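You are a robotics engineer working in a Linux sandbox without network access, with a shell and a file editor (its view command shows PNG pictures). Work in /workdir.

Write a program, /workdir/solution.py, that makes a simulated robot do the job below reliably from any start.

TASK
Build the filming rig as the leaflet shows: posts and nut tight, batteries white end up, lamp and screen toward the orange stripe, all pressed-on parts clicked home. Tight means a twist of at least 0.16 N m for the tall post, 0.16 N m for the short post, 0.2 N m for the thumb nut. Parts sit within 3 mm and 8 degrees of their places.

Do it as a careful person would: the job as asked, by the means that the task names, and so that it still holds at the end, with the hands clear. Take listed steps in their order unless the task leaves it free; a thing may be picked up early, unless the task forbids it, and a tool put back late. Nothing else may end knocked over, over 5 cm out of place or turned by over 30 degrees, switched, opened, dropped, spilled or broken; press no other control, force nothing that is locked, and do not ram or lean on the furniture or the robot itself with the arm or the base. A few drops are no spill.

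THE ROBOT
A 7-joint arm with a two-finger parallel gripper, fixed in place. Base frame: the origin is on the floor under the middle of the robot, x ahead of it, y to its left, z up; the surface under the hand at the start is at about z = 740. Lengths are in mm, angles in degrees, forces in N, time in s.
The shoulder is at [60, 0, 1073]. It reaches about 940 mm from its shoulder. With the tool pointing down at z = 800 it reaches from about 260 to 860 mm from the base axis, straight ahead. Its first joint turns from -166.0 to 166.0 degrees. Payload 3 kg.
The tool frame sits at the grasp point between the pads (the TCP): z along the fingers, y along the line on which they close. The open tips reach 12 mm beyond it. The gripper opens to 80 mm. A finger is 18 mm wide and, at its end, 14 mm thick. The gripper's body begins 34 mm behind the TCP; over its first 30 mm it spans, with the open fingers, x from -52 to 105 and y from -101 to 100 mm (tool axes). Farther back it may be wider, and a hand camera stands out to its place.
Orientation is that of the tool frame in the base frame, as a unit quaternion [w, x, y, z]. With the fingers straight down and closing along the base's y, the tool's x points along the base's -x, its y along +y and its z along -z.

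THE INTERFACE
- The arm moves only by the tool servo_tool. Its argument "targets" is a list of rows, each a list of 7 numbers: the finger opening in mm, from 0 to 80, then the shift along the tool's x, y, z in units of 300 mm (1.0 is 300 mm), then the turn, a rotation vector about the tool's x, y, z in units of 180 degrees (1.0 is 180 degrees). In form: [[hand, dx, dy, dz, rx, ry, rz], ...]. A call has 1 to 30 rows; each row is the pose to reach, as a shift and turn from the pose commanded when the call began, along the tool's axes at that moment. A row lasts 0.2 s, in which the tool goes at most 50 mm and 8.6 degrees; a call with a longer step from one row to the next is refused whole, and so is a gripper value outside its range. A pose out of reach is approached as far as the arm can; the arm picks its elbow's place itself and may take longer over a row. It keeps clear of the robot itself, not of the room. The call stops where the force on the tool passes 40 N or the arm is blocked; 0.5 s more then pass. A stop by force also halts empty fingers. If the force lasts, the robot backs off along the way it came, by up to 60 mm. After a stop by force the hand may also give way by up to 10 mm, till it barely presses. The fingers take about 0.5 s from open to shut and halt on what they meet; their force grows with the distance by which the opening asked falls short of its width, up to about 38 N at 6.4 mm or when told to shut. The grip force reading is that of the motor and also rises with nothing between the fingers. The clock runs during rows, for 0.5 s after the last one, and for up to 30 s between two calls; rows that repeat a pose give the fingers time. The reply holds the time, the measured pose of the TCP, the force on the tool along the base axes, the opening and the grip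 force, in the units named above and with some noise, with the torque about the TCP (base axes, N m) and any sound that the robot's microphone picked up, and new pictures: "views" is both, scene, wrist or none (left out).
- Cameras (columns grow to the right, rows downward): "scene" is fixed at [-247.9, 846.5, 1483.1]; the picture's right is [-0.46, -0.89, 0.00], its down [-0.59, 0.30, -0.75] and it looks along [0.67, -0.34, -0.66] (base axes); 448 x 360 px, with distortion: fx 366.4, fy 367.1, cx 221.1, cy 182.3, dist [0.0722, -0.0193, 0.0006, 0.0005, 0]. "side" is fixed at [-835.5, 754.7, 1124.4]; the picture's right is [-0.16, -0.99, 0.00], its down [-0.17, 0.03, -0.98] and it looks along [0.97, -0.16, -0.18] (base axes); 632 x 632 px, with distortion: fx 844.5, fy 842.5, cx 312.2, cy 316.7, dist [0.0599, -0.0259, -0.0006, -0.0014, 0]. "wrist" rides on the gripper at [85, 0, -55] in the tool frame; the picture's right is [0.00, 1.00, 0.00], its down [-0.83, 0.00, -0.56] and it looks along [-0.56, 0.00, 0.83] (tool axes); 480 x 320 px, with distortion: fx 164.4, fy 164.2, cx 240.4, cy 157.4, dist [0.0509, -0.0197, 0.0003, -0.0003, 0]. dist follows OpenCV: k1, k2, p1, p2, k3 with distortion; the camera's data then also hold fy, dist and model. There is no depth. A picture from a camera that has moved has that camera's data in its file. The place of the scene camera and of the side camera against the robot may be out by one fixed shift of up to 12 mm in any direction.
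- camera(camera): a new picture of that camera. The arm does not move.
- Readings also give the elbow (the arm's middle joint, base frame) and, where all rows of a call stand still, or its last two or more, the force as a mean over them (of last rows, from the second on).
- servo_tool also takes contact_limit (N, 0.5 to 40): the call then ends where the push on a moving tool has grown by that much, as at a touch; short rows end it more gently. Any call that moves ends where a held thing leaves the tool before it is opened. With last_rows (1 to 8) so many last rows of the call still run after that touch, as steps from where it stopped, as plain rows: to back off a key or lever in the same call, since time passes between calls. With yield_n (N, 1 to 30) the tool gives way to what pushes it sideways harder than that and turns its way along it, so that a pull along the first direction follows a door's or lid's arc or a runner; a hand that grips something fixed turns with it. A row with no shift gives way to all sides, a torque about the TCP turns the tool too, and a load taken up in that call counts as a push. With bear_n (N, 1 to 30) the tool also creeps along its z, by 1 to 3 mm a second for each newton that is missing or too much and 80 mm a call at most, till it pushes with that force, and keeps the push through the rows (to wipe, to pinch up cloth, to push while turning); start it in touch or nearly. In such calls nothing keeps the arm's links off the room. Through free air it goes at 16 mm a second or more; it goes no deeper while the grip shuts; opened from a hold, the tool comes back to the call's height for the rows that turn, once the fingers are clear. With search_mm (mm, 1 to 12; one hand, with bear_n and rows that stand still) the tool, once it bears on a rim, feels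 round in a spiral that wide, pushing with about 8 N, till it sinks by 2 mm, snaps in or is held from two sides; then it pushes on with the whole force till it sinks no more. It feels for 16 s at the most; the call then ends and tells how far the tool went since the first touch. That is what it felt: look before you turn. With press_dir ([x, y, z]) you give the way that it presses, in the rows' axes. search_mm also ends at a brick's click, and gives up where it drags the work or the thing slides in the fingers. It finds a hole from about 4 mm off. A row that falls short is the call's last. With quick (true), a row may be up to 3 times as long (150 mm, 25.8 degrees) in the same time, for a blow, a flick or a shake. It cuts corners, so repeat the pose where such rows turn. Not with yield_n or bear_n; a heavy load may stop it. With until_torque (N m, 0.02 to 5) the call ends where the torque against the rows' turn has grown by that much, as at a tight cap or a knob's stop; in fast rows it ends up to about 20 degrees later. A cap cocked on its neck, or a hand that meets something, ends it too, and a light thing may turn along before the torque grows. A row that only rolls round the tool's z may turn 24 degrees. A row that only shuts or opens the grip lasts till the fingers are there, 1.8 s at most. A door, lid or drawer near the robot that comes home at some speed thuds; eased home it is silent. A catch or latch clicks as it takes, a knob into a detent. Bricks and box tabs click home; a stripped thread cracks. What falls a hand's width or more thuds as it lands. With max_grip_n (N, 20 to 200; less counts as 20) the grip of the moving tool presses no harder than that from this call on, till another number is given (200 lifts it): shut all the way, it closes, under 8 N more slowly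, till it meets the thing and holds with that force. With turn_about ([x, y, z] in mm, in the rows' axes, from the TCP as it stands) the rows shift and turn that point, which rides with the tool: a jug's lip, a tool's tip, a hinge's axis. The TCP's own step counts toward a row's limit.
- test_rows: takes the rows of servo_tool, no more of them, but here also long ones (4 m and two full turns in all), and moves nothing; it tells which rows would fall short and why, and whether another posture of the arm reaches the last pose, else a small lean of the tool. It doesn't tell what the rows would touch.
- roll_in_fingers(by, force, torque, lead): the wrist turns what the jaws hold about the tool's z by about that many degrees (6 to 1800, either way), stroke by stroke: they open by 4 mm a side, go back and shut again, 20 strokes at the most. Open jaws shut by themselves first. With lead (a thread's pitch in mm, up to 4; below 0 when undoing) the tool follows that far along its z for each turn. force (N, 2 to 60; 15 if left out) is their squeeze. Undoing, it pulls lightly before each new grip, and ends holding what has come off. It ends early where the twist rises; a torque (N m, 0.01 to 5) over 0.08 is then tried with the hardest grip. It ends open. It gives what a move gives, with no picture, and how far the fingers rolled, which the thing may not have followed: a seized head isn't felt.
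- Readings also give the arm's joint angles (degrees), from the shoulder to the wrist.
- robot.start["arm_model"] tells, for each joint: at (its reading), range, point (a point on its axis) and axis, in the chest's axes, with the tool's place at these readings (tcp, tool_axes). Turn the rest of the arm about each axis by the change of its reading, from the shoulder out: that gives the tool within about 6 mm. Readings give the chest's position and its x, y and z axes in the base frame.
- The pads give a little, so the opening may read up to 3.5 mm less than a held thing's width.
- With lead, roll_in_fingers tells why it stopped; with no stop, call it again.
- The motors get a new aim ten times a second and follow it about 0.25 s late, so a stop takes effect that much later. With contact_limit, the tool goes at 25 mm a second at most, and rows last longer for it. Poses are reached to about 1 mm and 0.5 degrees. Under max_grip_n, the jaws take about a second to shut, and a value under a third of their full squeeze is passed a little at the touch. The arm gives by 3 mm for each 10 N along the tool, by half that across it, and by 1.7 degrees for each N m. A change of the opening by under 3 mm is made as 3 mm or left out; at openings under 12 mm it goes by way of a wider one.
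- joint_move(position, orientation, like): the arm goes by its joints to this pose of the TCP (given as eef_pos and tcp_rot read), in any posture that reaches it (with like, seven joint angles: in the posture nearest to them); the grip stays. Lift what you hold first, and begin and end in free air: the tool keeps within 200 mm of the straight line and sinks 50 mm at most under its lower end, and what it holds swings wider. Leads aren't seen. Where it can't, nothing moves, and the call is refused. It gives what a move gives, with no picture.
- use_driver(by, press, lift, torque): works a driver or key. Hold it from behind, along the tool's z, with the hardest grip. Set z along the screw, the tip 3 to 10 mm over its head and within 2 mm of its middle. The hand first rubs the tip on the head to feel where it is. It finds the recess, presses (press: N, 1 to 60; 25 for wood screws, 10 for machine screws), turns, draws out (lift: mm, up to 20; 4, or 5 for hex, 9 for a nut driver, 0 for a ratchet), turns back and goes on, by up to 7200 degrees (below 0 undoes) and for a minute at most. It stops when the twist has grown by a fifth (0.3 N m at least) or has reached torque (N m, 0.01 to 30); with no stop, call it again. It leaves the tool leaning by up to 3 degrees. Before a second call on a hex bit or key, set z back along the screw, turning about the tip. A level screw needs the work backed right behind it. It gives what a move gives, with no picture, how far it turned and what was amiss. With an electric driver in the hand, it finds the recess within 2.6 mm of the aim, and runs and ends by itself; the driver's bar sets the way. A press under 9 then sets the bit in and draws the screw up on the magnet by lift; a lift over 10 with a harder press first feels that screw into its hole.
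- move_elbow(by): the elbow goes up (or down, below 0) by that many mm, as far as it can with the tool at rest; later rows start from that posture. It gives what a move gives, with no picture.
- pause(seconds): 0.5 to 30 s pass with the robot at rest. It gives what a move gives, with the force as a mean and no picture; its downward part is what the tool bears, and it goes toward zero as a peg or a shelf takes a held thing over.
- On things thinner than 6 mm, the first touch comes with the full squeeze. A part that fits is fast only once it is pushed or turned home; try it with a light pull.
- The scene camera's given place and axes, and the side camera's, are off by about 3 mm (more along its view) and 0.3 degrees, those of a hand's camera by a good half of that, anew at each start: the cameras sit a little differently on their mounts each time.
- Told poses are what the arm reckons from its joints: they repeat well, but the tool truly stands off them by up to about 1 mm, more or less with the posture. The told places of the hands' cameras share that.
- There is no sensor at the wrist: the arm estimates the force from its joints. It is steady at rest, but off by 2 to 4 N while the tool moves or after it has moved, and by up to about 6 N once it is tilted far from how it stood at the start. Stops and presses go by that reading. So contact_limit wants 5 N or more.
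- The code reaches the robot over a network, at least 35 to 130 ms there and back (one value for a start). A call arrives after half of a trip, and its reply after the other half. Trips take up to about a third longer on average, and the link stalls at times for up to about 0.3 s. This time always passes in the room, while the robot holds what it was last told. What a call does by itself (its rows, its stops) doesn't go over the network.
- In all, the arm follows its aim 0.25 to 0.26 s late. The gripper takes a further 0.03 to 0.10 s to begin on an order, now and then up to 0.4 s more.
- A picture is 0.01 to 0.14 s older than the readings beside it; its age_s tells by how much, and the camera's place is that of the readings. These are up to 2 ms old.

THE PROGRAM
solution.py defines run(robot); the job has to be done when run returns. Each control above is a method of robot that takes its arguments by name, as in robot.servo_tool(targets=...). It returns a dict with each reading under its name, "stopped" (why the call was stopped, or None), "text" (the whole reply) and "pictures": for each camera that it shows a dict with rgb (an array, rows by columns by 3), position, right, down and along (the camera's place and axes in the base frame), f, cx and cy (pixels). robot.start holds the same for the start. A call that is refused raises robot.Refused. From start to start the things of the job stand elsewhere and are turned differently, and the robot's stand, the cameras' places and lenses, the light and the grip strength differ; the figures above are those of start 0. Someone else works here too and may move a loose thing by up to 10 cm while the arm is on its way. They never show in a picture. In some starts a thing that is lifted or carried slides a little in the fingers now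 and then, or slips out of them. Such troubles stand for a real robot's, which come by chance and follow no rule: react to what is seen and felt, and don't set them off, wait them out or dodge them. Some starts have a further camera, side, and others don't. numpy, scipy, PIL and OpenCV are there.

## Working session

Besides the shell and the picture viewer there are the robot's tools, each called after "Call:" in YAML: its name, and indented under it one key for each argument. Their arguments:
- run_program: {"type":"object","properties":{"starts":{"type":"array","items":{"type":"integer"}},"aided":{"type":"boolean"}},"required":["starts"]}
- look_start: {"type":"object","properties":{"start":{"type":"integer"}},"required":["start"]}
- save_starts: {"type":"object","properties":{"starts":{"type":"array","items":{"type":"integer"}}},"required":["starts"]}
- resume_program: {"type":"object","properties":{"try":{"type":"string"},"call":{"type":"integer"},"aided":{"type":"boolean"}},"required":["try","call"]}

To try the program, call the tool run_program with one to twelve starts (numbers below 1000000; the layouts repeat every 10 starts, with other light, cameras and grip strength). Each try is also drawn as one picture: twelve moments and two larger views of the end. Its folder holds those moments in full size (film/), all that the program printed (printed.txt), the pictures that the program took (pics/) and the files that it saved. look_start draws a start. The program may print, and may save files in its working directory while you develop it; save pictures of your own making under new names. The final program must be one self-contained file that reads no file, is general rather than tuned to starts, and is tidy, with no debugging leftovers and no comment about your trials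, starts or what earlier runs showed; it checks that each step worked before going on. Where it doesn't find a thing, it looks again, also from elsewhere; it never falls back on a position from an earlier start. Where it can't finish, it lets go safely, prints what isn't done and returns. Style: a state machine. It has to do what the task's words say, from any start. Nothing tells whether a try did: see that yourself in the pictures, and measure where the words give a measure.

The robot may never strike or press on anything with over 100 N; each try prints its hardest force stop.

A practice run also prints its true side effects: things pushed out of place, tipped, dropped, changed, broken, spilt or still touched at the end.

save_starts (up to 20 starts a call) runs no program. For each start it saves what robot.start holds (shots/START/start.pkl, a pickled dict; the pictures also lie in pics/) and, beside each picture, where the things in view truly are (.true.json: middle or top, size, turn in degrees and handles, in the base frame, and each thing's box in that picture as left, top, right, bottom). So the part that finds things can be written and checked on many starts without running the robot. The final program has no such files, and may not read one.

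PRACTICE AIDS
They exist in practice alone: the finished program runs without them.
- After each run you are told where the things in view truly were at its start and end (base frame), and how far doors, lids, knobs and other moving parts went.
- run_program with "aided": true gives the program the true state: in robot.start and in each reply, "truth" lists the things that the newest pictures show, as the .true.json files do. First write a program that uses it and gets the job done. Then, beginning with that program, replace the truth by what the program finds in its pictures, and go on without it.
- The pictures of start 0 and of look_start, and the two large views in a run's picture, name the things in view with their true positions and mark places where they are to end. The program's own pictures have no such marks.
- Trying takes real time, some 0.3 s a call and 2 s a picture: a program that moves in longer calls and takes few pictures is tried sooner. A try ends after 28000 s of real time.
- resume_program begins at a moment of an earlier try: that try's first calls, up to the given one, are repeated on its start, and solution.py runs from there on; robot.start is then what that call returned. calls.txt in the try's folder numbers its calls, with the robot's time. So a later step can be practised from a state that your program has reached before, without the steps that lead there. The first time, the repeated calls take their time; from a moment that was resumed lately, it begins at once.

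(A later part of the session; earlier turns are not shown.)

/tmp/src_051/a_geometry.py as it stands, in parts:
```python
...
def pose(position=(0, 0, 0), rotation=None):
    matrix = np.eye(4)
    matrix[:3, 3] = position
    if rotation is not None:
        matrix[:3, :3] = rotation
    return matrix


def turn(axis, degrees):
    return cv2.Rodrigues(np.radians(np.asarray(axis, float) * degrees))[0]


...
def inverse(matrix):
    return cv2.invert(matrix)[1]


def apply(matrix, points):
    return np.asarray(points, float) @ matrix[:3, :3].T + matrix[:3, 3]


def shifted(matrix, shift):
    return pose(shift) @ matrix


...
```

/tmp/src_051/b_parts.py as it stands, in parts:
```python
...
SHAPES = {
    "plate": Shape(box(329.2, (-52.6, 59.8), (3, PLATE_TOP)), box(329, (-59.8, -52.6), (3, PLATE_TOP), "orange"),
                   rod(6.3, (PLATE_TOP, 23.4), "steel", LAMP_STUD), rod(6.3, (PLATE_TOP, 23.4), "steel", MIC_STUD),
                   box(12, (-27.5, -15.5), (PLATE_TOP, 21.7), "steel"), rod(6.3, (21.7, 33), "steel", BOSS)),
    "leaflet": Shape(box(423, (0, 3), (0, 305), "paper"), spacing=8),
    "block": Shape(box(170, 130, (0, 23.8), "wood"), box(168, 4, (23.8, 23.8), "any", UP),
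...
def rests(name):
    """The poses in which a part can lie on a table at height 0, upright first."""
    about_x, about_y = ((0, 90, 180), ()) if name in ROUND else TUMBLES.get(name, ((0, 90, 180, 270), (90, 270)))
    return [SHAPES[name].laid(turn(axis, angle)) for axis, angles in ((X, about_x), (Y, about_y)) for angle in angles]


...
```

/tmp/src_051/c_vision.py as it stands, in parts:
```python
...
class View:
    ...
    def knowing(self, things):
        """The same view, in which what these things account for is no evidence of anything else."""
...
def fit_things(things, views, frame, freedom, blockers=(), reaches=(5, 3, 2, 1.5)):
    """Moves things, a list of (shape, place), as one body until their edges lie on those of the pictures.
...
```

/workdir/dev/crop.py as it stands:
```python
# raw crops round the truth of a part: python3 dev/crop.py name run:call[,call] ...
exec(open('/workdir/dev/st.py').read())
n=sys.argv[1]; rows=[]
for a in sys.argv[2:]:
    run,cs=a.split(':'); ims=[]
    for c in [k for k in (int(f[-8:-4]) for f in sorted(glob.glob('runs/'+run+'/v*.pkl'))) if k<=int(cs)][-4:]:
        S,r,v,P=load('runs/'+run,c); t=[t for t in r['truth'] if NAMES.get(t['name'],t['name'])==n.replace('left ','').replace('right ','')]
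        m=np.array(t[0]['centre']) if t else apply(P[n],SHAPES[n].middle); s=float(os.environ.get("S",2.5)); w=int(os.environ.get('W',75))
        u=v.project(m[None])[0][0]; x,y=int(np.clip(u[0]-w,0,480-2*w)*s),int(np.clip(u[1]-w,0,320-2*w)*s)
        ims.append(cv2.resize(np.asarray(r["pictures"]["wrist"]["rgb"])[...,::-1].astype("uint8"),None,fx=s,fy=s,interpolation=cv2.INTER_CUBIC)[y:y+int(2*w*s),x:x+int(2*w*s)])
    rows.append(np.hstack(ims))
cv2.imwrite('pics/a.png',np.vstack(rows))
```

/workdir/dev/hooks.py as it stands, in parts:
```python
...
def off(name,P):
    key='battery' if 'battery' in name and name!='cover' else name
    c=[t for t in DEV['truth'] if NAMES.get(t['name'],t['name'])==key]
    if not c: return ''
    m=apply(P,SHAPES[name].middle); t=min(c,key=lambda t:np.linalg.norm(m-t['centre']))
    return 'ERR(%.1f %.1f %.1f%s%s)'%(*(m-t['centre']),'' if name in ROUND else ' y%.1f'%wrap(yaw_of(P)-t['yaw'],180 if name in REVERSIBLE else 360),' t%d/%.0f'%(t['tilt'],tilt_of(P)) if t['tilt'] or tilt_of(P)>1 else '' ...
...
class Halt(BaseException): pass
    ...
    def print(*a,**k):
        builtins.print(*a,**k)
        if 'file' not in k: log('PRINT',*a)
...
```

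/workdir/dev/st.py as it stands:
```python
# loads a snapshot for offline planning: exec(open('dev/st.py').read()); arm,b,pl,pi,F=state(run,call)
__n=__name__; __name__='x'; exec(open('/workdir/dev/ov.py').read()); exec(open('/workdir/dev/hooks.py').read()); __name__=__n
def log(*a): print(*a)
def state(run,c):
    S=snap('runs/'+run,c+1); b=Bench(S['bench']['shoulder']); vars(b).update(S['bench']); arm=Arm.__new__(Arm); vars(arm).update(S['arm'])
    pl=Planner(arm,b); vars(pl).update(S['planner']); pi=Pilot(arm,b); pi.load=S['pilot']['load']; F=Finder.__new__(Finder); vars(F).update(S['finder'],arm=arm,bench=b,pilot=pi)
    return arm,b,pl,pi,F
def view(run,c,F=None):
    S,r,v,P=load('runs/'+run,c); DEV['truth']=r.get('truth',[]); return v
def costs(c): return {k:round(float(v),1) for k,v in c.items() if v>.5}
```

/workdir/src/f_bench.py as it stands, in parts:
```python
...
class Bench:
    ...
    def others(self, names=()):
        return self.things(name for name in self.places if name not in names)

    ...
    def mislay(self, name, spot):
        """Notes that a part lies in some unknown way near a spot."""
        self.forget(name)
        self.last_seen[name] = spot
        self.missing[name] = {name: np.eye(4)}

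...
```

```bash
cd /workdir; export OMP_NUM_THREADS=1 OPENBLAS_NUM_THREADS=1; W=70 S=2.5 python3 dev/crop.py "tall post" 051_start6329:169 056_start6329:207 056_start6329:223; cat src/c_vision.py | sed -n 1,368p
```

```text
# ---------------------------------------------------------------- fitting shapes to pictures

UNMOVED = (0, 0, 0, 0, 0, 0)
TABLE_HEIGHT = 740.0

# For each colour: its hue, its saturation, its brightness against the table's, and how far any grey passes for it.
COLOURS = {"dark": (None, None, (-1, 0.62), 0.45), "grey": (None, (0.03, 1), (0.62, 1.55), 0.3),
           "white": (None, (-1, 0.08), (0.7, 9), 0.3), "steel": (None, None, (0.6, 9), 0.3),
           "paper": (None, (-1, 0.1), (0.55, 9), 0.6), "red": ((-30, 9), (0.42, 2), None, 0),
           "orange": ((12, 30), (0.45, 2), (0.55, 9), 0), "wood": ((5, 31), (0.22, 0.64), (-1, 1.25), 0),
           "amber": ((27, 38), (0.5, 2), None, 0), "gold": ((37, 68), (0.28, 2), None, 0),
           "green": ((100, 148), (0.3, 2), None, 0), "teal": ((150, 198), (0.3, 2), None, 0)}


def within(values, span, softness):
    """How far each value lies in the span, from 0 to 1."""
    if span is None:
        return 1.0
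    return np.clip(np.minimum(values - span[0], span[1] - values) / softness + 0.5, 0, 1)


def slants(runs):
    """Which of eight directions each run in a picture is nearest to."""
    return np.rint(np.arctan2(runs[:, 1], runs[:, 0]) * 8 / np.pi).astype(int) % 8


def gripper_shape(opening):
    """What of the hand hides the room from its camera."""
    half = opening / 2
    fingers = [box(width, sorted((side * (half + inner), side * (half + outer))), height) for side in (1, -1)
               for width, inner, outer, height in ((22, -2, 16, (-10, 14)), (24, 3, 26, (-36, -10)))]
    return Shape(*fingers, box(42, 206, (-110, -33)), spacing=200)


def quaternion_matrix(wxyz):
    return Rotation.from_quat(np.roll(wxyz, -1)).as_matrix()


def tool_pose(reading):
    return pose(reading["eef_pos"], quaternion_matrix(reading["tcp_rot"]))


def colour_cast(rgb):
    """The colour that the pale things in a picture have, of unit brightness."""
    pixels = cv2.GaussianBlur(np.asarray(rgb, np.float32) / 255, (0, 0), 1).reshape(-1, 3)
    pixels, cast = pixels[(pixels.max(1) > 0.35) & (pixels.max(1) < 0.95)], np.ones(3, np.float32)
    for limit in (0.2, 0.15, 0.1):
        pale = pixels[(pixels / cast).min(1) > (1 - limit) * (pixels / cast).max(1)]
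        cast = np.median(pale / pale.mean(1, keepdims=True), axis=0) if len(pale) > 500 else cast
    return cast


class View:
    """A picture with its camera.

    mount corrects the camera's told place and cast its colours; tint is the table's hue and saturation.
    """

    def __init__(self, reading, mount, cast, tint=None, camera="wrist"):
        picture = reading["pictures"][camera]
        axes = np.array([picture["right"], picture["down"], picture["along"]], float).T
        self.told = pose(picture["position"], Rotation.from_matrix(axes).as_matrix())
        self.mount = mount
        self.tool = tool_pose(reading)
        self.lens = np.array([[picture["f"], 0, picture["cx"]], [0, picture.get("fy", picture["f"]), picture["cy"]],
                              [0, 0, 1]])
        self.distortion = np.array(picture.get("dist", np.zeros(5)), float)
        self.light = cv2.GaussianBlur((np.asarray(picture["rgb"], np.float32) / 255 / cast) ** 2, (0, 0), 0.7)
        self.height, self.width = self.light.shape[:2]
        self.blockers = [(gripper_shape(reading["width"]), self.tool)]
        self.tint = tint or self._main_tint()
        self.known = self.known_edges = None

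    def _main_tint(self):
        hue, saturation, _ = cv2.split(cv2.cvtColor(np.sqrt(self.light), cv2.COLOR_RGB2HSV))
        counts, steps = np.histogram(hue, 36, (0, 360), weights=saturation * (saturation > 0.25))
        chosen = (np.abs(wrap(hue - steps[counts.argmax()] - 5)) < 15) & (saturation > 0.25)
        return float(np.median(hue[chosen])), float(np.median(saturation[chosen]))

    @cached_property
    def colours(self):
        """For the table and for each colour, how well each pixel fits it."""
        hue, saturation, value = cv2.split(cv2.cvtColor(np.sqrt(self.light), cv2.COLOR_RGB2HSV))
        tinted = within(wrap(hue - self.tint[0]), (-20, 20), 10)
        table = tinted * within(saturation / self.tint[1], (0.7, 9), 0.25)
        value /= np.median(value[table > 0.5]) if (table > 0.5).sum() > 500 else 0.6
        table *= within(value, (0.45, 9), 0.15)
        grey = np.maximum(within(saturation, (-1, 0.24), 0.1), tinted) * (1 - table)
        fits = {"table": table, "any": 1 - table}
        for name, (hues, saturations, values, leniency) in COLOURS.items():
            fit = within(saturation, saturations, 0.06) * within(value, values, 0.2)
            fits[name] = fit * within(wrap(hue - 120) + 120, hues, 6) if hues else grey * np.maximum(fit, leniency)
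        return {name: fit.astype(np.float16) for name, fit in fits.items()}

    @cached_property
    def ridges(self):
        """For each of eight directions, how clear an edge of that direction runs near each pixel."""
        grey = np.sqrt(self.light) * 255
        gradient = np.stack([cv2.Sobel(grey, -1, *order) / 8 for order in ((1, 0), (0, 1))], axis=-1)
        slopes = [np.linalg.norm(gradient @ np.float32(direction(22.5 * k)[:2]), axis=2) for k in range(8)]
        clarities = [np.clip((slopes[k - 4] - 1.7 * slopes[k] - 1.5) / 5, 0, 1) for k in range(8)]
        return np.array([cv2.GaussianBlur(cv2.dilate(clarity, np.ones((3, 3))), (0, 0), 1) for clarity in clarities])

    @cached_property
    def open_pixels(self):
        """1 where the gripper does not hide the room."""
        columns, rows = np.meshgrid(np.arange(1.5, self.width, 4), np.arange(1.5, self.height, 4))
        (shape, place), = self.blockers
        rays = self.rays(np.c_[columns.ravel(), rows.ravel()]) @ place[:3, :3]
        free = np.isinf(shape.hits(apply(inverse(place), self.camera[:3, 3]), rays).min(1))
        return cv2.resize(free.reshape(rows.shape).astype(np.float32), (self.width, self.height)).astype(np.float16)

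    @property
    def camera(self):
        return self.told @ self.mount

    def pixels(self, seen):
        """The pixels of points given in the camera's frame."""
        x, y = np.clip(seen[:, :2] / np.maximum(seen[:, 2:], 1), -2, 2).T
        k1, k2, p1, p2, k3 = self.distortion
        r = x * x + y * y
        scale = 1 + r * (k1 + r * (k2 + r * k3))
        bent = np.c_[x * scale + 2 * p1 * x * y + p2 * (r + 2 * x * x),
                     y * scale + 2 * p2 * x * y + p1 * (r + 2 * y * y)]
        return bent * np.diag(self.lens)[:2] + self.lens[:2, 2]

    def pixels_of(self, place, points):
        """The pixels of points given in the frame of a thing at this place."""
        return self.pixels(apply(inverse(self.camera) @ place, points))

    def project(self, points, blockers=(), border=5):
        """The pixels of points in the base frame, and which of them are in sight."""
        camera = self.camera
        seen = apply(inverse(camera), points)
        pixels = self.pixels(seen)
        visible = (seen[:, 2] > 20) & (np.hypot(seen[:, 0], seen[:, 1]) < 1.7 * seen[:, 2])
        visible &= np.all((pixels > border) & (pixels < (self.width - 1 - border, self.height - 1 - border)), axis=1)
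        visible[visible] = self.at(self.open_pixels, pixels[visible]) > 0.8
        for shape, place in blockers:
            toward = apply(place, shape.middle) - camera[:3, 3]
            aside = np.linalg.norm(np.cross(unit(points - camera[:3, 3]), toward), axis=1)
            doubtful = visible & (aside < shape.radius)
            if doubtful.any():
                back = inverse(place)
                visible[doubtful] = ~shape.hides(apply(back, camera[:3, 3]), apply(back, points[doubtful]))
        return pixels, visible

    def cover(self, things):
        """1 at the pixels that these things take up."""
        mask = np.zeros((self.height, self.width), np.uint8)
        for shape, place in things:
            seen = apply(inverse(self.camera) @ place, shape.cloud)
            if (seen[:, 2] > 20).sum() > 2:
                cv2.fillConvexPoly(mask, cv2.convexHull(self.pixels(seen[seen[:, 2] > 20]).astype(np.int32)), 1)
        return mask

    def knowing(self, things):
        """The same view, in which what these things account for is no evidence of anything else."""
        known = np.array([60 * self.cover(thing for thing in things if thing[0] is SHAPES["leaflet"])] * 8)
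        for shape, place, others in each_with_others(things, ()):
            points, tangents, clear = shape.outline(apply(inverse(place), self.camera[:3, 3]))
            clear &= self.project(apply(place, points), others)[1]
            ends = [self.pixels_of(place, (points + side * tangents)[clear]) for side in (-4, 4)]
            for slant, image in enumerate(known):
                alike = np.abs(wrap(slants(ends[1] - ends[0]) - slant, 8)) <= 1
                cv2.polylines(image, np.rint(np.stack(ends, 1)[alike]).astype(np.int32), False, 90, 2)
        view = copy.copy(self)
        view.known, view.known_edges = self.cover(things), known
        return view

    def novelty(self, pixels, runs):
        """How much edges at these pixels and along these runs tell of things that are not known."""
        return 1.0 if self.known is None else 1 - self.along(self.known_edges, pixels, runs) / 100

    def isolation(self, shape, place):
        """The share of the pixels just round a thing that show the table or known things."""
        inner, outer = (cv2.dilate(self.cover([(shape, place)]), np.ones((size, size))) for size in (5, 13))
        ring = (outer > inner) & (self.open_pixels > 0.8)
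        return float(np.maximum(self.colours["table"], self.known)[ring].mean(dtype=float)) if ring.any() else 1.0

    def table_share(self, points):
        """How much the picture looks like bare table toward each point."""
        pixels, visible = self.project(points)
        return visible * self.at(self.colours["table"], pixels * visible[:, None])

    def rays(self, pixels):
        """The lines of sight through these pixels, in the base frame."""
        flat = cv2.undistortPoints(np.asarray(pixels, float).reshape(-1, 1, 2), self.lens, self.distortion)
        return unit(np.c_[flat.reshape(-1, 2), np.ones(len(flat))] @ self.camera[:3, :3].T)

    @staticmethod
    def at(image, pixels):
        return image[(pixels[:, 1] + 0.5).astype(int), (pixels[:, 0] + 0.5).astype(int)].astype(np.float32)

    @staticmethod
    def along(images, pixels, runs):
        """The value at each pixel, in that of eight images which has the direction of its run."""
        columns, rows = np.rint(pixels).astype(int).T
        return images[slants(runs), rows, columns]

    def light_at(self, pixels):
        """The light at a two-dimensional array of points in the picture."""
        pixels = pixels.astype(np.float32)
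        return cv2.remap(self.light, pixels[..., 0], pixels[..., 1], cv2.INTER_CUBIC, borderMode=cv2.BORDER_REPLICATE)

    def likeness(self, shape, lie, spots):
        """How well the picture shows the edges and the colours of a shape with the pose lie, shifted to each spot."""
        eye, random = apply(inverse(lie), self.camera[:3, 3] - spots.mean(0)), np.random.default_rng(0)

        def copies(points):
            pixels = self.pixels_of(np.eye(4), np.concatenate(apply(lie, points) + spots[:, None]))
            return np.clip(pixels, 0, (self.width - 1, self.height - 1))

        def by_spot(values):
            return values.reshape(len(spots), -1).mean(1)

        points, tangents, clear = shape.outline(eye)
        chosen = random.permutation(np.flatnonzero(clear))[:40]
        starts = copies(points[chosen])
        runs = copies(points[chosen] + tangents[chosen]) - starts
        edges = self.along(self.ridges, starts, runs) * self.novelty(starts, runs)
        points, colours = shape.faces
        clear = ~shape.hides(eye, points, 0.05)
        fits = [self.at(self.colours[colour], copies(random.permutation(points[clear & (colours == colour)])[:10]))
                for colour in set(colours[clear])]
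        return by_spot(edges), np.mean([by_spot(fit) for fit in fits], axis=0)

    def match_edges(self, shape, place, reach, blockers=()):
        """Looks, up to reach pixels to each side, for the picture's edge at each visible edge point.

        Gives the points, how the edge moves with each (pixels per mm), the offsets found and their weights.
        """
        camera = self.camera
        points, tangents, clear = shape.outline(apply(inverse(place), camera[:3, 3]))
        points, tangents = apply(place, points[clear]), tangents[clear] @ place[:3, :3].T
        pixels, visible = self.project(points, blockers)
        if visible.sum() < 3:
            return np.zeros((0, 3)), np.zeros((0, 3)), np.zeros(0), np.zeros((0, 2))
        points, tangents, pixels = points[visible], tangents[visible], pixels[visible]
        back = inverse(camera)
        slopes = np.stack([self.pixels(apply(back, points + 0.1 * axis)) - pixels for axis in (X, Y, Z)], 2) * 10
        along = np.einsum("nij,nj->ni", slopes, tangents)
        density = np.clip(np.linalg.norm(along, axis=1) * shape.spacing / 2, 0, 1)
        along = unit(along)
        across = along[:, ::-1] * (-1, 1)
        steps = np.arange(-reach - 1, reach + 1.01, 0.5)
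        cuts = pixels[:, None] + across[:, None] * steps[:, None]
        profile = np.mean([self.light_at(cuts + along[:, None] * k) for k in (-1, 0, 1)], 0)
        slope = np.linalg.norm(profile[:, 2:] - profile[:, :-2], axis=2)
        contrast = np.linalg.norm(np.sqrt(np.abs(profile[:, 2:])) - np.sqrt(np.abs(profile[:, :-2])), axis=2) * 255
        peaks = (slope[:, 1:-1] >= slope[:, :-2]) & (slope[:, 1:-1] > slope[:, 2:])
        merit = peaks * np.sqrt(contrast[:, 1:-1]) * np.exp(-(steps[2:-2] / reach) ** 2)
        rows, best = np.arange(len(points)), merit.argmax(1) + 1
        before, top, after = (slope[rows, best + k] for k in (-1, 0, 1))
        bend = np.minimum(before - 2 * top + after, -1e-9)
        offsets = steps[best + 1] + 0.25 * np.clip((before - after) / bend, -1, 1)
        strength = (merit.max(1) > 0) * np.clip((contrast[rows, best] - 4) / 10, 0, 1) * self.novelty(pixels, along)
        return points, np.einsum("ni,nij->nj", across, slopes), offsets, np.c_[strength * density, density]


def twist_slopes(points, slopes, frame):
    """How far the edges move for a small shift and turn of their points in frame."""
    slopes, points = slopes @ frame[:3, :3], apply(inverse(frame), points)
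    return np.c_[slopes, np.radians(np.cross(points, slopes))]


def robust_solve(slopes, offsets, weights, freedom, start, scale):
    """Least squares that ignores outliers, with a prior of width freedom about -start."""
    prior = np.diag(1 / np.maximum(freedom, 1e-5) ** 2)
    step = np.zeros(len(freedom))
    for round_ in range(6):
        trusted = weights / (1 + ((offsets - slopes @ step) / (scale * (3 if round_ == 0 else 1))) ** 2)
        normal = slopes.T @ (slopes * trusted[:, None]) + prior
        step = np.linalg.solve(normal, slopes.T @ (trusted * offsets) - prior @ start)
    return step


@dataclass
class Fit:
    motion: np.ndarray  # takes the assumed places to the fitted ones
    support: float  # the share of the visible edges that the pictures confirm
    seen: float  # how many edge points were in sight
    colour: float  # how well the faces show their colours

    @property
    def evidence(self):
        return self.support * self.colour * min(self.seen / 15, 1)

    @property
    def edges(self):
        return self.support * self.seen


def each_with_others(things, blockers):
    """The shape and place of each thing, with all that may hide it."""
    return [(shape, place, [*blockers, *things[:k], *things[k + 1:]]) for k, (shape, place) in enumerate(things)]


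def fit_things(things, views, frame, freedom, blockers=(), reaches=(5, 3, 2, 1.5)):
    """Moves things, a list of (shape, place), as one body until their edges lie on those of the pictures.

    freedom is how far they may be off in the shifts and turns of frame.
    """
    total, freedom = np.zeros(6), np.array(freedom, float)
    for reach in reaches:
        moved = frame @ twist(total)
        standing = [(shape, moved @ inverse(frame) @ place) for shape, place in things]
        matches = [view.match_edges(shape, place, reach, others)
                   for view in views for shape, place, others in each_with_others(standing, blockers)]
        points, slopes, offsets, weights = (np.concatenate(column) for column in zip(*matches))
        if not weights[:, 1].any():
            return Fit(np.eye(4), 0, 0, 0)
        slopes = twist_slopes(points, slopes, pose(moved[:3, 3], frame[:3, :3]))
        step = robust_solve(slopes, offsets, weights[:, 0], freedom, total, 0.3 * reach)
        total += step
    confirmed, seen = weights[np.abs(offsets - slopes @ step) < 0.8, 0].sum(), weights[:, 1].sum()
    return Fit(frame @ twist(total) @ inverse(frame), confirmed / seen, seen, colour_match(standing, views, blockers))


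def best_fit(things, views, frame, freedom, blockers, starts, reaches=(3, 2, 1.5)):
    """The best of the fits that begin at these shifts and turns of frame."""
    fits = []
    for start in starts:
        motion = frame @ twist(np.array(start, float)) @ inverse(frame)
        moved = [(shape, motion @ place) for shape, place in things]
        fit = fit_things(moved, views, motion @ frame, freedom, blockers, reaches)
        fits.append(replace(fit, motion=fit.motion @ motion))
    return max(fits, key=lambda fit: fit.evidence)


def colour_match(things, views, blockers=(), colour=None):
    """How well the pictures show the things' own colours, or the given one, on their faces; from 0 to 1."""
    found = {}
    for view, (shape, place, others) in itertools.product(views, each_with_others(things, blockers)):
        points, colours = shape.faces
        pixels, visible = view.project(apply(place, points), others)
        visible[visible] = ~shape.hides(apply(inverse(place), view.camera[:3, 3]), points[visible], 0.05)
        for own in set(colours[visible]) - {"any"}:
            found.setdefault(own, []).extend(view.at(view.colours[colour or own], pixels[visible & (colours == own)]))
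    weights = np.sqrt([len(fits) for fits in found.values()])
    return float(np.average([np.mean(fits) for fits in found.values()], weights=weights)) if found else 0.0


def calibrate(views, things, blockers=()):
    """Finds the camera's true mount and the table's height along with the places of things that stand on it.

    things is a list of (shape, place). The views get the mount; it is returned with the new places.
    """
    freedom = np.r_[3, 3, 3, 0.25, 0.25, 0.25, 10, np.tile((10, 10, 10), len(things))]
    total, told = np.zeros(len(freedom)), views[0].mount
    for reach in (5, 4, 3, 2, 1.5, 1.5, None):
        mount = told @ twist(total[:6])
        places = [shifted(upright(*place[:3, 3], yaw) @ pose(rotation=place[:3, :3]), (x, y, total[6]))
                  for (_, place), (x, y, yaw) in zip(things, total[7:].reshape(-1, 3))]
        for view in views:
            view.mount = mount
        if reach is None:
            return mount, places
        rows, standing = [], each_with_others([(shape, place) for (shape, _), place in zip(things, places)], blockers)
        for view, (k, (shape, place, others)) in itertools.product(views, enumerate(standing)):
            points, slopes, offsets, weights = view.match_edges(shape, place, reach, others)
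            own, row = twist_slopes(points, slopes, pose(place[:3, 3])), np.zeros((len(points), len(freedom)))
            row[:, :6], row[:, 6] = -twist_slopes(points, slopes, view.camera), own[:, 2]
            row[:, 7 + 3 * k:10 + 3 * k] = own[:, (0, 1, 5)]
            rows.append((row, offsets, weights[:, 0]))
        total += robust_solve(*(np.concatenate(column) for column in zip(*rows)), freedom, total, 0.3 * reach)
```

View /workdir/pics/a.png

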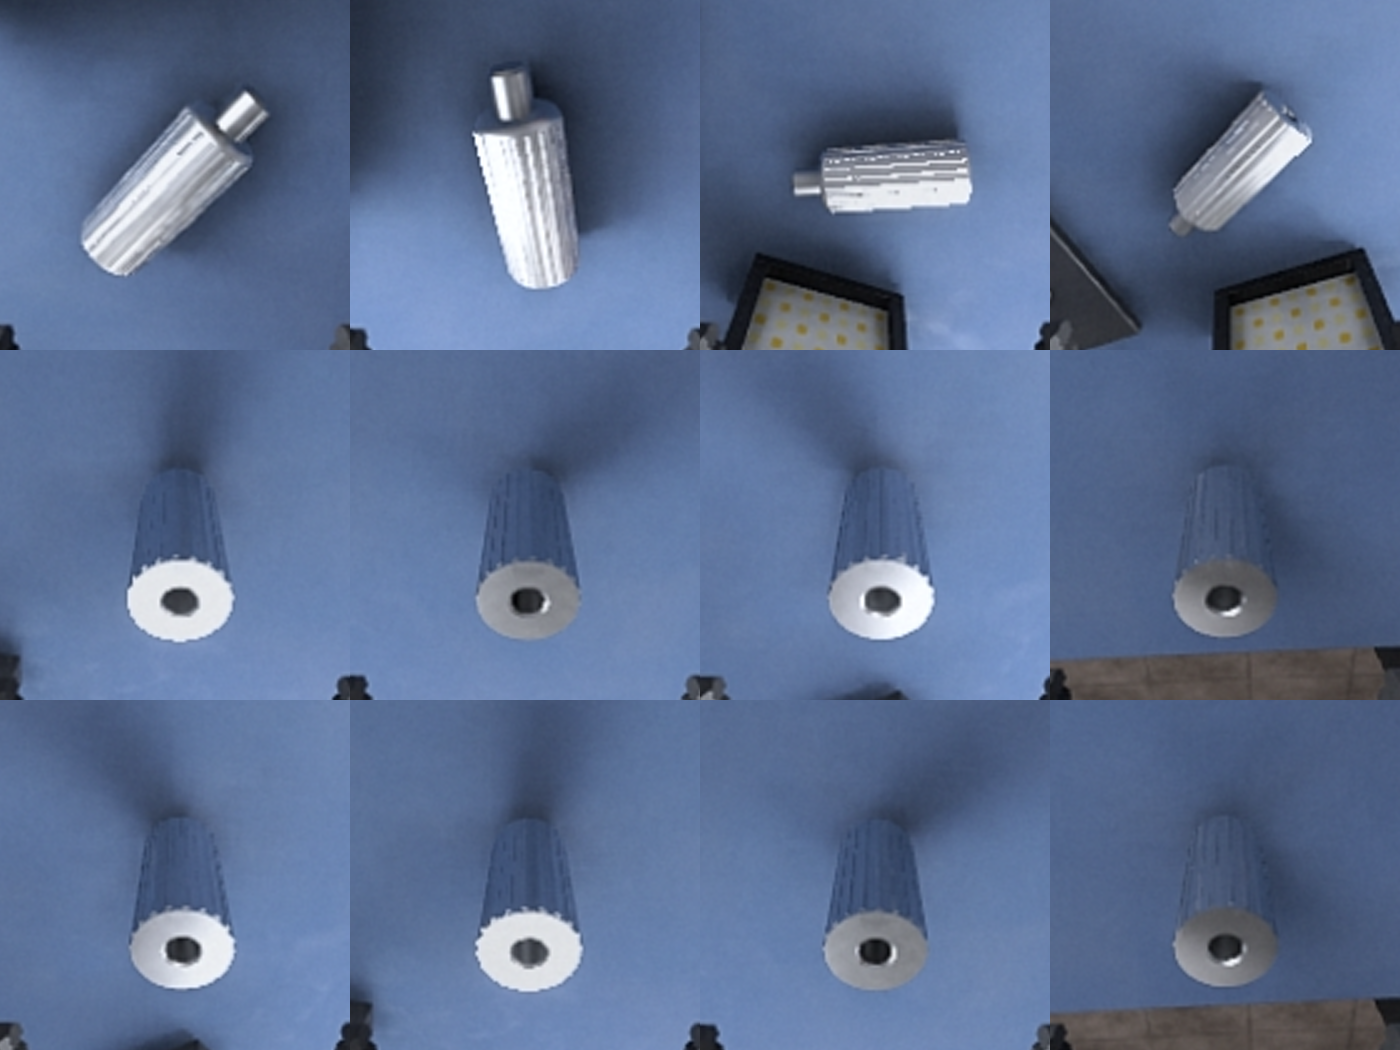

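```bash
cd /workdir; export OMP_NUM_THREADS=1 OPENBLAS_NUM_THREADS=1; cat src/d_search.py | sed -n '/def likely_lies/,$p'; cat dev/lies.py; sed -n '/^class Solid/,/^class Shape/p' src/a_geometry.py | head -5; sed -n '/^def rod/,/^class Shape/p' src/a_geometry.py
```

```text
def likely_lies(shape, lies, spots, views):
    """The places at which the pictures show most of the shape's edges, best first.

    Each of the lies is tried with the middle of the shape's body over each of the spots.
    """
    lies = [shifted(lie, -apply(lie, shape.middles[0]) * (1, 1, 0)) for lie in lies]
    scores = np.mean([[view.likeness(shape, lie, spots) for lie in lies] for view in views], axis=0).prod(1)
    while scores.max() > 0:
        k, spot = np.unravel_index(scores.argmax(), scores.shape)
        yield shifted(lies[k], spots[spot])
        alike = [np.trace(lie[:3, :3].T @ lies[k][:3, :3]) > 2.6 for lie in lies]
        scores[np.ix_(alike, np.linalg.norm(spots - spots[spot], axis=1) < 15)] = 0
# re-runs every recorded best_lie offline: python3 dev/lies.py [-v] run-prefixes... [name=part] ; prints evidence, right/wrong
__name__0=__name__; __name__='x'; exec(open('/workdir/dev/ov.py').read()); exec(open('/workdir/dev/hooks.py').read())
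__name__=__name__0; import re,multiprocessing as mp
OUT=[]
def log(*a): OUT.append(' '.join(map(str,a)))
def cases(d):
    L=open(d+'/log.txt').read().split('\n'); vs=sorted(int(f[-8:-4]) for f in glob.glob(d+'/v*.pkl')); prev=0; seen=set()
    for l in L:
        m=re.match(r'#(\d+) (\w+) ?(.*)',l)
        if not m: continue
        c=int(m[1])
        if m[2]=='lie' and c not in seen:
            seen.add(c); n=re.match(r'([a-z ]+?) \d',m[3])[1]; cs=[v for v in vs if prev<v<=c][-4:]
            if len(cs)>1: yield d,n,cs
        if m[2] in('lie','MOVE','held','refit','PRINT','DROP'): prev=c
def work(case):
    d,n,cs=case; S=snap(d,cs[0]); b=Bench(S['bench']['shoulder']); vars(b).update(S['bench'])
    arm=Arm.__new__(Arm); arm.shoulder=b.shoulder; F=Finder.__new__(Finder); vars(F).update(S['finder'],arm=arm,bench=b,pilot=Pilot(arm,b)); F.refuted=[]
    rs=[pickle.load(open('%s/v%04d.pkl'%(d,c),'rb')) for c in cs]; V=[View(r,F.mount,cast_of(d),TINT) for r in rs]; DEV['truth']=[t for r in rs for t in r['truth']]
    A=0; y=0
    for v in V: e=apply(v.tool,CAMERA); u=v.tool[:3,:3]@SIGHT; M=np.eye(3)-np.outer(u,u); A=A+M; y=y+M@e
    mid=np.linalg.solve(A,y); far=min(np.linalg.norm(mid-v.camera[:3,3]) for v in V)>max(215,1.25*(SHAPES[n].radius+70)+10); radius=135 if far else 25+SHAPES[n].radius/2
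    b.mislay(n,mid); OUT.clear(); t=time.time(); g=F.best_lie(n,V,mid,radius); e,P,base=g.evidence,g.place,g.base; t=time.time()-t
    key='battery' if 'battery' in n else n; T=[x for x in DEV['truth'] if NAMES.get(x['name'],x['name'])==key]
    T=[x for x in T if key!='battery' or all(np.linalg.norm(apply(p,BATTERY.middle)-x['centre'])>5 for k,p in b.places.items() if 'battery' in k)]
    m=apply(P,SHAPES[n].middle); T=min(T,key=lambda x:np.linalg.norm(m-x['centre']),default=None)
    there=T is not None and np.hypot(*(mid-T['centre'])[:2])<radius+5
    err=np.linalg.norm(m-T['centre']) if T else 999; good=err<7 and abs(tilt_of(P)-T['tilt'])<15
    return d[5:].replace('start',''),cs[-1],n,far,there,good,err,e,t,'%d/%.0f'%(T['tilt'] if T else -1,tilt_of(P)),list(OUT)
if __name__0=='__main__':
    a=sys.argv[1:]; names=[x[5:] for x in a if x.startswith('name=')]; calls=[int(x[2:]) for x in a if x.startswith('c=')]
    C=[c for p in a if p[0]=='0' for d in sorted(glob.glob('runs/'+p+'*')) if os.path.exists(d+'/log.txt') for c in cases(d) if (not names or c[1] in names) and (not calls or c[2][-1] in calls)]
    R=mp.get_context('fork').Pool(2).map(work,C,1)
    for far in (True,False):
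        G=[r for r in R if r[3]==far]; print('SEEK' if far else 'EXAMINE','time %.1f'%np.mean([r[8] for r in G] or [0]))
        print(' true :',' '.join('%s%02d'%(r[2][:3],100*r[7]) for r in sorted(G,key=lambda r:r[7]) if r[5]))
        print(' false:',' '.join('%s%02d%s'%(r[2][:3],100*r[7],'(%s#%d)'%r[:2]*bool(r[7]>.2)) for r in sorted(G,key=lambda r:-r[7]) if not r[4] and not r[5] and r[7]>.1))
        print(' wrong:',' '.join('%s%02d(%s#%d e%.0f t%s)'%(r[2][:3],100*r[7],r[0],r[1],r[6],r[9]) for r in G if r[4] and not r[5]))
    if '-v' in a:
        for r in R: print(r[0],r[1],*r[10])
class Solid:
    """A box, or a cylinder along z, with its colour. A flat one is a mark on a face."""
    low: tuple
    high: tuple
    round: bool = False
def rod(diameter, z, colour="dark", at=(0, 0), facing=None):
    r = diameter / 2
    return Solid((at[0] - r, at[1] - r, z[0]), (at[0] + r, at[1] + r, z[1]), True, colour, facing)


class Shape:
```

```bash
cd /workdir; export OMP_NUM_THREADS=1 OPENBLAS_NUM_THREADS=1; cat > /tmp/v.py <<'E'
exec(open('/workdir/dev/st.py').read())
def log(*a): pass
n='tall post'
def views_before(run,c,k=4): return [view(run,x) for x in [x for x in (int(f[-8:-4]) for f in sorted(glob.glob('runs/'+run+'/v*.pkl'))) if x<=c][-k:]]
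for run,c in (('051_start6329',169),('051_start6329',88),('051_start6326',94),('051_start6321',91),('056_start6329',207)):
    arm,b,pl,pi,F=state(run,c); V=views_before(run,c)
    P=b.places.get(n)
    if P is None: P=shifted(rests(n)[0],(92,518.5,b.table))
    b.mislay(n,P[:3,3]); V=[v.knowing(b.others()) for v in V]
    mid=pose(SHAPES[n].middle); 
    for name,Q in (('as is',P),('flip',P@mid@pose(rotation=turn(X,180))@inverse(mid))):
        for sl in (-13,-7,0,7,13) if abs(P[2,2])<.5 else (0,):
            R=Q@pose((0,0,sl)); fit=fit_things([(SHAPES[n],R)],V,pose(apply(R,SHAPES[n].middle)),(15,15,0,0,0,15),b.others(),(7,5,3,2,1.5))
            print(run,c,name,sl,'s%.2f n%d c%.2f'%(fit.support,fit.seen,fit.colour),off(n,fit.motion@R))
E
python3 /tmp/v.py
```

```text
051_start6329 169 as is -13 s0.25 n549 c1.00 ERR(8.0 -2.0 0.4 t91/90)
051_start6329 169 as is -7 s0.32 n544 c0.99 ERR(0.9 -0.3 0.4 t91/90)
051_start6329 169 as is 0 s0.37 n546 c0.90 ERR(-3.3 0.8 0.4 t91/90)
051_start6329 169 as is 7 s0.51 n540 c0.22 ERR(-15.8 3.9 0.4 t91/90)
051_start6329 169 as is 13 s0.52 n540 c0.19 ERR(-16.0 3.9 0.4 t91/90)
051_start6329 169 flip -13 s0.34 n596 c0.96 ERR(-15.6 3.8 0.4 t91/90)
051_start6329 169 flip -7 s0.37 n593 c0.94 ERR(-9.9 2.4 0.4 t91/90)
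051_start6329 169 flip 0 s0.51 n589 c0.52 ERR(-0.7 0.0 0.4 t91/90)
051_start6329 169 flip 7 s0.52 n589 c0.50 ERR(-0.6 0.0 0.4 t91/90)
051_start6329 169 flip 13 s0.27 n583 c0.10 ERR(10.0 -2.5 0.4 t91/90)
051_start6329 88 as is -13 s0.34 n474 c0.99 ERR(9.8 0.0 -1.6 t86/90)
051_start6329 88 as is -7 s0.40 n478 c1.00 ERR(1.8 1.8 -1.6 t86/90)
051_start6329 88 as is 0 s0.46 n483 c0.87 ERR(-2.8 3.0 -1.6 t86/90)
051_start6329 88 as is 7 s0.41 n495 c0.69 ERR(-8.1 4.3 -1.6 t86/90)
051_start6329 88 as is 13 s0.43 n499 c0.19 ERR(-15.9 6.2 -1.6 t86/90)
051_start6329 88 flip -13 s0.32 n491 c0.84 ERR(-14.8 5.9 -1.6 t86/90)
051_start6329 88 flip -7 s0.36 n484 c0.76 ERR(-5.0 3.5 -1.6 t86/90)
051_start6329 88 flip 0 s0.50 n470 c0.65 ERR(-0.6 2.6 -1.6 t86/90)
051_start6329 88 flip 7 s0.46 n462 c0.60 ERR(1.8 2.0 -1.6 t86/90)
051_start6329 88 flip 13 s0.39 n423 c0.35 ERR(10.3 -0.1 -1.6 t86/90)
051_start6326 94 as is -13 s0.32 n575 c0.94 ERR(-12.6 4.4 -5.0 t77/78)
051_start6326 94 as is -7 s0.45 n571 c0.67 ERR(-0.0 1.4 -3.7 t77/78)
051_start6326 94 as is 0 s0.55 n575 c0.67 ERR(0.1 0.9 -2.2 t77/78)
051_start6326 94 as is 7 s0.41 n593 c0.65 ERR(2.1 0.2 -0.8 t77/78)
051_start6326 94 as is 13 s0.31 n593 c0.59 ERR(11.2 -2.4 0.5 t77/78)
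051_start6326 94 flip -13 s0.24 n551 c0.97 ERR(10.2 -2.0 0.5 t77/102)
051_start6326 94 flip -7 s0.29 n543 c0.99 ERR(4.5 -0.4 -0.8 t77/102)
051_start6326 94 flip 0 s0.34 n525 c0.88 ERR(-2.0 1.4 -2.2 t77/102)
051_start6326 94 flip 7 s0.47 n502 c0.52 ERR(-12.3 4.5 -3.7 t77/102)
051_start6326 94 flip 13 s0.47 n498 c0.24 ERR(-13.6 4.9 -5.0 t77/102)
051_start6321 91 as is -13 s0.41 n586 c0.94 ERR(-12.0 1.7 -3.4 t78/78)
051_start6321 91 as is -7 s0.45 n586 c0.82 ERR(-3.9 0.0 -2.2 t78/78)
051_start6321 91 as is 0 s0.65 n584 c0.64 ERR(0.3 -0.9 -0.7 t78/78)
051_start6321 91 as is 7 s0.48 n603 c0.63 ERR(2.6 -1.3 0.8 t78/78)
051_start6321 91 as is 13 s0.36 n603 c0.50 ERR(12.0 -3.1 2.0 t78/78)
051_start6321 91 flip -13 s0.31 n560 c0.98 ERR(12.4 -3.2 2.0 t78/102)
051_start6321 91 flip -7 s0.33 n556 c0.98 ERR(7.0 -2.2 0.8 t78/102)
051_start6321 91 flip 0 s0.39 n542 c0.89 ERR(-1.0 -0.5 -0.7 t78/102)
051_start6321 91 flip 7 s0.42 n535 c0.74 ERR(-7.9 0.9 -2.2 t78/102)
051_start6321 91 flip 13 s0.56 n516 c0.21 ERR(-13.8 2.0 -3.4 t78/102)
056_start6329 207 as is 0 s0.19 n685 c0.61 ERR(-1.2 0.6 0.7 t180/0)
056_start6329 207 flip 0 s0.53 n437 c0.00 ERR(-0.8 1.0 0.7 t180/180)
```

```bash
cd /workdir; sed -n '/^class Shape/,$p' src/a_geometry.py; sed -n 1,62p src/d_search.py; cat dev/det.py; export OMP_NUM_THREADS=1 OPENBLAS_NUM_THREADS=1; grep -l "lie tall post" runs/*/log.txt | tr '\n' ' '; grep -c "lie tall post" $(grep -l "lie tall post" runs/*/log.txt) | cut -d: -f2 | tr '\n' ' '
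```

```text
class Shape:
    """A rigid thing made of solids, with sample points along its edges and on its faces."""

    def __init__(self, *solids, spacing=2.5):
        self.solids = solids
        self.spacing = spacing
        bodies = [s for s in solids if s.facing is None]
        low, high = np.array([s.low for s in bodies], float), np.array([s.high for s in bodies], float)
        self.middles, self.halves = (low + high) / 2, (high - low) / 2
        self.round = np.array([s.round for s in bodies])
        self.low, self.high = low.min(0), high.max(0)
        self.middle = (self.low + self.high) / 2
        self.radius = np.linalg.norm(self.high - self.low) / 2

    @cached_property
    def edges(self):
        """Rows of point, tangent and the normals of the two faces that meet there; and each row's colour."""
        return self._by_colour(self._edges_of)

    @cached_property
    def faces(self):
        """Points on the faces, and their colours."""
        return self._by_colour(self._faces_of)

    @cached_property
    def cloud(self):
        return np.concatenate([self.edges[0][::2, 0], self.faces[0]])

    @cached_property
    def corners(self):
        return np.concatenate(self.middles + self.halves * OCTANTS[:, None])

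    @cached_property
    def tips(self):
        """The corners of the boxes, and points on the rims of the cylinders."""
        scale = np.where(self.round[:, None], (0.707, 0.707, 1), 1)
        return np.concatenate(self.middles + self.halves * scale * OCTANTS[:, None])

    def laid(self, rotation):
        """The pose, with this rotation, in which the shape's lowest point is at height 0."""
        return pose(-Z * (self.edges[0][:, 0] @ rotation[2]).min(), rotation)

    def travel(self, start, goal):
        """The longest way that any corner goes between two places."""
        return np.linalg.norm(apply(goal - start, self.corners), axis=1).max()

    def gap(self, points):
        """The signed distance of each point from the shape."""
        offsets = np.asarray(points, float).T[:, None] - self.middles.T[..., None]
        x, y, z = np.abs(offsets) - self.halves.T[..., None]
        x[self.round], y[self.round] = np.hypot(*offsets[:2, self.round]) - self.halves[self.round, :1], -1e3
        outside = np.sqrt(np.maximum(x, 0) ** 2 + np.maximum(y, 0) ** 2 + np.maximum(z, 0) ** 2)
        return (outside + np.minimum(np.maximum(np.maximum(x, y), z), 0)).min(0)

    def hits(self, origin, rays, shrink=0.0):
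        """For each ray and solid, the multiple of the ray at which it enters; inf if it misses."""
        start, halves = origin - self.middles, self.halves - shrink
        rays = np.where(np.abs(rays) < 1e-9, 1e-9, rays)[:, None]
        first, second = (-halves - start) / rays, (halves - start) / rays
        enter, leave = np.minimum(first, second).max(2), np.maximum(first, second).min(2)
        if self.round.any():
            a = (rays[..., :2] ** 2).sum(2)
            b = (rays[..., :2] * start[:, :2]).sum(2)
            square = b * b - a * ((start[:, :2] ** 2).sum(1) - halves[:, 0] ** 2)
            root = np.sqrt(np.maximum(square, 0))
            enter = np.where(self.round, np.maximum(enter, (-b - root) / a), enter)
            leave = np.where(self.round, np.minimum(leave, (-b + root) / a), leave)
        return np.where((enter < leave) & (enter > 0), enter, np.inf)

    def hides(self, origin, points, shrink=0.25):
        return self.hits(origin, points - origin, shrink).min(1) < 1

    def _fractions(self, length):
        count = int(np.clip(length / self.spacing + 0.37, 1, 40))
        return (np.arange(count) + 0.5) / count

    def _by_colour(self, sample):
        samples = [sample(solid) for solid in self.solids]
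        return np.concatenate(samples), np.repeat([s.colour for s in self.solids], [len(s) for s in samples])

    def _edges_of(self, solid):
        middle, half = np.add(solid.low, solid.high) / 2, np.subtract(solid.high, solid.low) / 2
        found = []
        if solid.round:
            for share in self._fractions(2.5 * np.pi * half[0]):
                out = direction(360 * share)
                found += [(middle + out * half[0] + Z * half[2] * side, np.cross(Z, out), out, Z * side)
                          for side in ((1, -1) if solid.facing is None else (1,))]
        else:
            for along, (a, b) in zip(range(3), ((1, 2), (2, 0), (0, 1))):
                sides = [(1,) if half[k] == 0 else (1, -1) for k in (a, b)]
                for sa, sb in itertools.product(*sides) if half[along] else ():
                    axis, na, nb = np.eye(3)[along], np.eye(3)[a] * sa, np.eye(3)[b] * sb
                    found += [(middle + (na + nb + axis * (2 * share - 1)) * half, axis, na, nb)
                              for share in self._fractions(2 * half[along])]
        found = np.array(found)
        if solid.facing is not None:
            found[:, 2] = found[:, 3] = solid.facing
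        elif not any(s.colour != solid.colour for s in self.solids if s.facing is None and self._touch(s, solid)):
            point, _, na, nb = found.transpose(1, 0, 2)
            covered = [self.gap(point + 0.3 * (na * i + nb * j)) < 0 for i, j in ((1, -1), (-1, 1), (1, 1))]
            found = found[np.sum(covered, axis=0) % 2 == 0]
        return found

    def _faces_of(self, solid):
        middle, half = np.add(solid.low, solid.high) / 2, np.subtract(solid.high, solid.low) / 2
        areas = 4 * np.roll(half, 1) * np.roll(half, 2)
        random = np.random.default_rng(0)
        count = int(4 * np.sqrt(areas.sum()))
        spots = random.uniform(-0.8, 0.8, (count, 3))
        sides = random.choice(3, count, p=areas / areas.sum())
        spots[np.arange(count), sides] = random.choice((-1, 1), count)
        if solid.round:
            spots[:, :2] = unit(spots[:, :2]) * np.abs(spots[:, :2]).max(1, keepdims=True)
        points = middle + spots * half
        for other in self.solids:
            if other is not solid and solid.facing is None:
                points = points[Shape(Solid(other.low, other.high, other.round)).gap(points) > 0.1]
        return points

    @staticmethod
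    def _touch(a, b):
        return np.all(np.minimum(a.high, b.high) >= np.maximum(a.low, b.low))

    def outline(self, eye):
        """Points and tangents of the edges that can be seen from eye."""
        point, tangent, na, nb = self.edges[0].transpose(1, 0, 2)
        sight = unit(eye - point)
        faces = np.maximum((na * sight).sum(1), (nb * sight).sum(1)) > 0.03
        points, tangents = [point[faces]], [tangent[faces]]
        for middle, half in zip(self.middles[self.round], self.halves[self.round]):
            toward = eye[:2] - middle[:2]
            if np.hypot(*toward) > half[0] * 1.05:
                spread = np.degrees(np.arccos(half[0] / np.hypot(*toward)))
                heights = np.outer(2 * self._fractions(2 * half[2]) - 1, Z * half[2])
                for side in (spread, -spread):
                    points.append(middle + direction(angle_of(toward) + side) * half[0] + heights)
                    tangents.append(np.tile(Z, (len(heights), 1)))
        points, tangents = np.concatenate(points), np.concatenate(tangents)
        return points, tangents, ~self.hides(eye, points)


# ---------------------------------------------------------------- searching the table


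class Volume:
    """The colours that several pictures show, on average, at the cells of a grid above a part of the table.

    The pixels of known things count as showing no colour.
    """
    STEPS, LAYERS = np.array([4.0, 4.0, 6.0]), 18

    def __init__(self, views, known, low, high, table, wanted):
        self.origin = np.array([low[0], low[1], table])
        self.size = tuple((np.subtract(high, low)[:2] // self.STEPS[:2] + 1).astype(int))
        self.floor = self.origin + np.indices((*self.size, 1)).reshape(3, -1).T * self.STEPS
        self.wanted = wanted(self.floor)
        columns = np.flatnonzero(self.wanted)
        names = list(views[0].colours)
        means = np.zeros((len(names), self.LAYERS, len(self.floor)), np.float16)
        covers = [view.cover(known) for view in views]
        for layer in range(self.LAYERS):
            cells = self.floor[columns] + Z * (2 + layer * self.STEPS[2])
            sums, weights = np.zeros((len(names), len(cells))), np.full(len(cells), 0.1)
            for view, cover in zip(views, covers):
                pixels, visible = view.project(cells, border=1)
                pixels = pixels[visible]
                weight = np.minimum(250 / np.linalg.norm(cells[visible] - view.camera[:3, 3], axis=1), 1) ** 2
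                new = 1 - view.at(cover, pixels)
                sums[:, visible] += np.array([view.at(view.colours[name], pixels) for name in names]) * weight * new
                weights[visible] += weight * (0.3 + 0.7 * new)
            means[:, layer, columns] = sums / weights
        self.colours = dict(zip(names, means.reshape(len(names), self.LAYERS, *self.size)))

    def _add(self, scores, colour, patterns, weight):
        """Adds, for each pattern of offsets and each cell of the floor, the mean of a colour at those offsets."""
        cells = np.rint((patterns - 2 * Z) / self.STEPS).astype(int)
        margin = np.abs(cells[..., :2]).max()
        padded = np.pad(np.float32(self.colours[colour]), ((0, 0), (margin, margin), (margin, margin)))
        padded *= weight / patterns.shape[1]
        for score, offsets in zip(scores, cells + (margin, margin, 0)):
            for x, y, layer in offsets:
                score += padded[np.clip(layer, 0, self.LAYERS - 1), x:x + self.size[0], y:y + self.size[1]]

    def likely_places(self, shape, rest, yaws):
        """The places on the table where the shape's colours best fill its edges and end at them, best first."""
        rows, colours = shape.edges
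        point, outward = rows[:, 0], rows[:, 2] + rows[:, 3]
        inner = apply(rest, point - np.minimum(2.5, shape.halves.min(0)) * outward)
        outer = apply(rest, point + 6 * outward)
        usable = (outer[:, 2] < self.STEPS[2] * (self.LAYERS - 1)) & np.any(rows[:, 2] != rows[:, 3], axis=1)
        shares = {colour: count ** 0.5 for colour, count in Counter(colours[usable]).items() if colour != "any"}
        scores = np.zeros((len(yaws), *self.size), np.float32)
        for (colour, share), (side, sign) in itertools.product(shares.items(), ((inner, 1), (outer, -0.8))):
            chosen = np.random.default_rng(0).permutation(side[usable & (colours == colour)])[:70]
            patterns = np.array([chosen @ turn(Z, yaw).T for yaw in yaws])
            self._add(scores, colour, patterns, sign * share / sum(shares.values()))
        scores[:, ~self.wanted.reshape(self.size)] = -1
        while scores.max() > 0.03:
            k, x, y = np.unravel_index(scores.argmax(), scores.shape)
            yield upright(*(self.origin + (x, y, 0) * self.STEPS), yaws[k]) @ rest
            alike = np.abs(wrap(np.array(yaws) - yaws[k])) < 50
# offline survey on recorded runs: python3 dev/det.py 034_start45 ...
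exec(open('/workdir/dev/data.py').read())
if os.environ.get('X'): exec(os.environ['X'])
def survey(d):
    rs=readings('runs/'+d)[:20]; S=pickle.load(open(sorted(glob.glob('runs/%s/s*PLAN.pkl'%d))[0],'rb')); S0=pickle.load(open('runs/%s/s0000_SURVEY.pkl'%d,'rb'))
    rs=[pickle.load(open(f,'rb')) for f in sorted(glob.glob('runs/%s/v*.pkl'%d)) if int(f[-8:-4])<=S['call']]
    T={NAMES.get(t['name'],t['name']):t for r in rs for t in r['truth']}
    b=Bench(S['bench']['shoulder']); vars(b).update(S0['bench']); arm=Arm.__new__(Arm); arm.shoulder=b.shoulder
    F=Finder.__new__(Finder); vars(F).update(S0['finder'],arm=arm,bench=b,pilot=None)
    global log,off
    def off(n,P):
        if n not in T or n=='leaflet': return ''
        return '' if np.linalg.norm(apply(P,SHAPES[n].middle)[:2]-T[n]['centre'][:2])<7 and (n in ROUND or n in REVERSIBLE or abs(wrap(yaw_of(P)-T[n]['yaw']))<20) else 'WRONG'
    def log(*a):
        if a[0]=='search':
            e,rest=a[2].split(':'); rest=list(map(float,rest.split())); print('%s %s%s%s'%(a[1][:3],e[2:],'#%d'%np.argmax(rest) if np.argmax(rest)>2 else '',a[3]),end=' ')
    vs=[View(q,np.eye(4),cast_of(d),TINT) for q in rs]; t=time.time(); print(d[-2:],end=' ')
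    for v in vs[:10]: b.note(v)
    F.search(('plate','leaflet'),vs[:10]); F.bearing=arm.bearing(b.places['plate'][:3,3])
    for v in vs[10:]: b.note(v)
    F.calibrate(['plate'],vs[16:],vs); F.search(LOOSE,vs); print('%.0fs'%(time.time()-t),flush=True)
for d in sys.argv[1:]: survey(d)
runs/038_start50/log.txt runs/038_start54/log.txt runs/038_start55/log.txt runs/038_start58/log.txt runs/043_start90/log.txt runs/043_start91/log.txt runs/043_start92/log.txt runs/043_start93/log.txt runs/043_start94/log.txt runs/043_start95/log.txt runs/043_start97/log.txt runs/043_start98/log.txt runs/045_start110/log.txt runs/045_start111/log.txt runs/045_start112/log.txt runs/045_start114/log.txt runs/045_start116/log.txt runs/045_start90/log.txt runs/045_start93/log.txt runs/045_start97/log.txt runs/045_start98/log.txt runs/051_start6321/log.txt runs/051_start6322/log.txt runs/051_start6326/log.txt runs/051_start6329/log.txt runs/052_start6329/log.txt runs/056_start6329/log.txt 11 27 2 2 40 4 12 63 2 2 10 41 4 4 2 10 2 3 3 2 3 3 2 4 15 5 65 
```

```bash
cd /workdir; export OMP_NUM_THREADS=1 OPENBLAS_NUM_THREADS=1; time python3 dev/lies.py 038_start5[058] 043_start9[12457] 045_start11[0246] 045_start9 051 "name=tall post" 2>&1 | cut -c1-1200
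```

```text
SEEK time 19.1
 true : tal32 tal36 tal37 tal39 tal40 tal43 tal48 tal49 tal52 tal52 tal52 tal53 tal53 tal54 tal56 tal56 tal57 tal57 tal64
 false: tal17 tal13
 wrong: 
EXAMINE time 6.2
 true : tal21 tal22 tal24 tal24 tal26 tal26 tal29 tal30 tal30 tal31 tal31 tal31 tal32 tal32 tal32 tal33 tal34 tal35 tal36 tal36 tal36 tal37 tal37 tal38 tal38 tal40 tal40 tal41 tal41 tal42 tal42 tal44 tal44 tal45 tal45 tal45 tal47 tal47 tal48 tal54 tal62 tal64 tal68
 false: tal17 tal16 tal16 tal15 tal14 tal14 tal13 tal10
 wrong: tal33(043_92#96 e21 t90/90)
real	6m48.521s
user	13m16.599s
sys	0m2.309s
```

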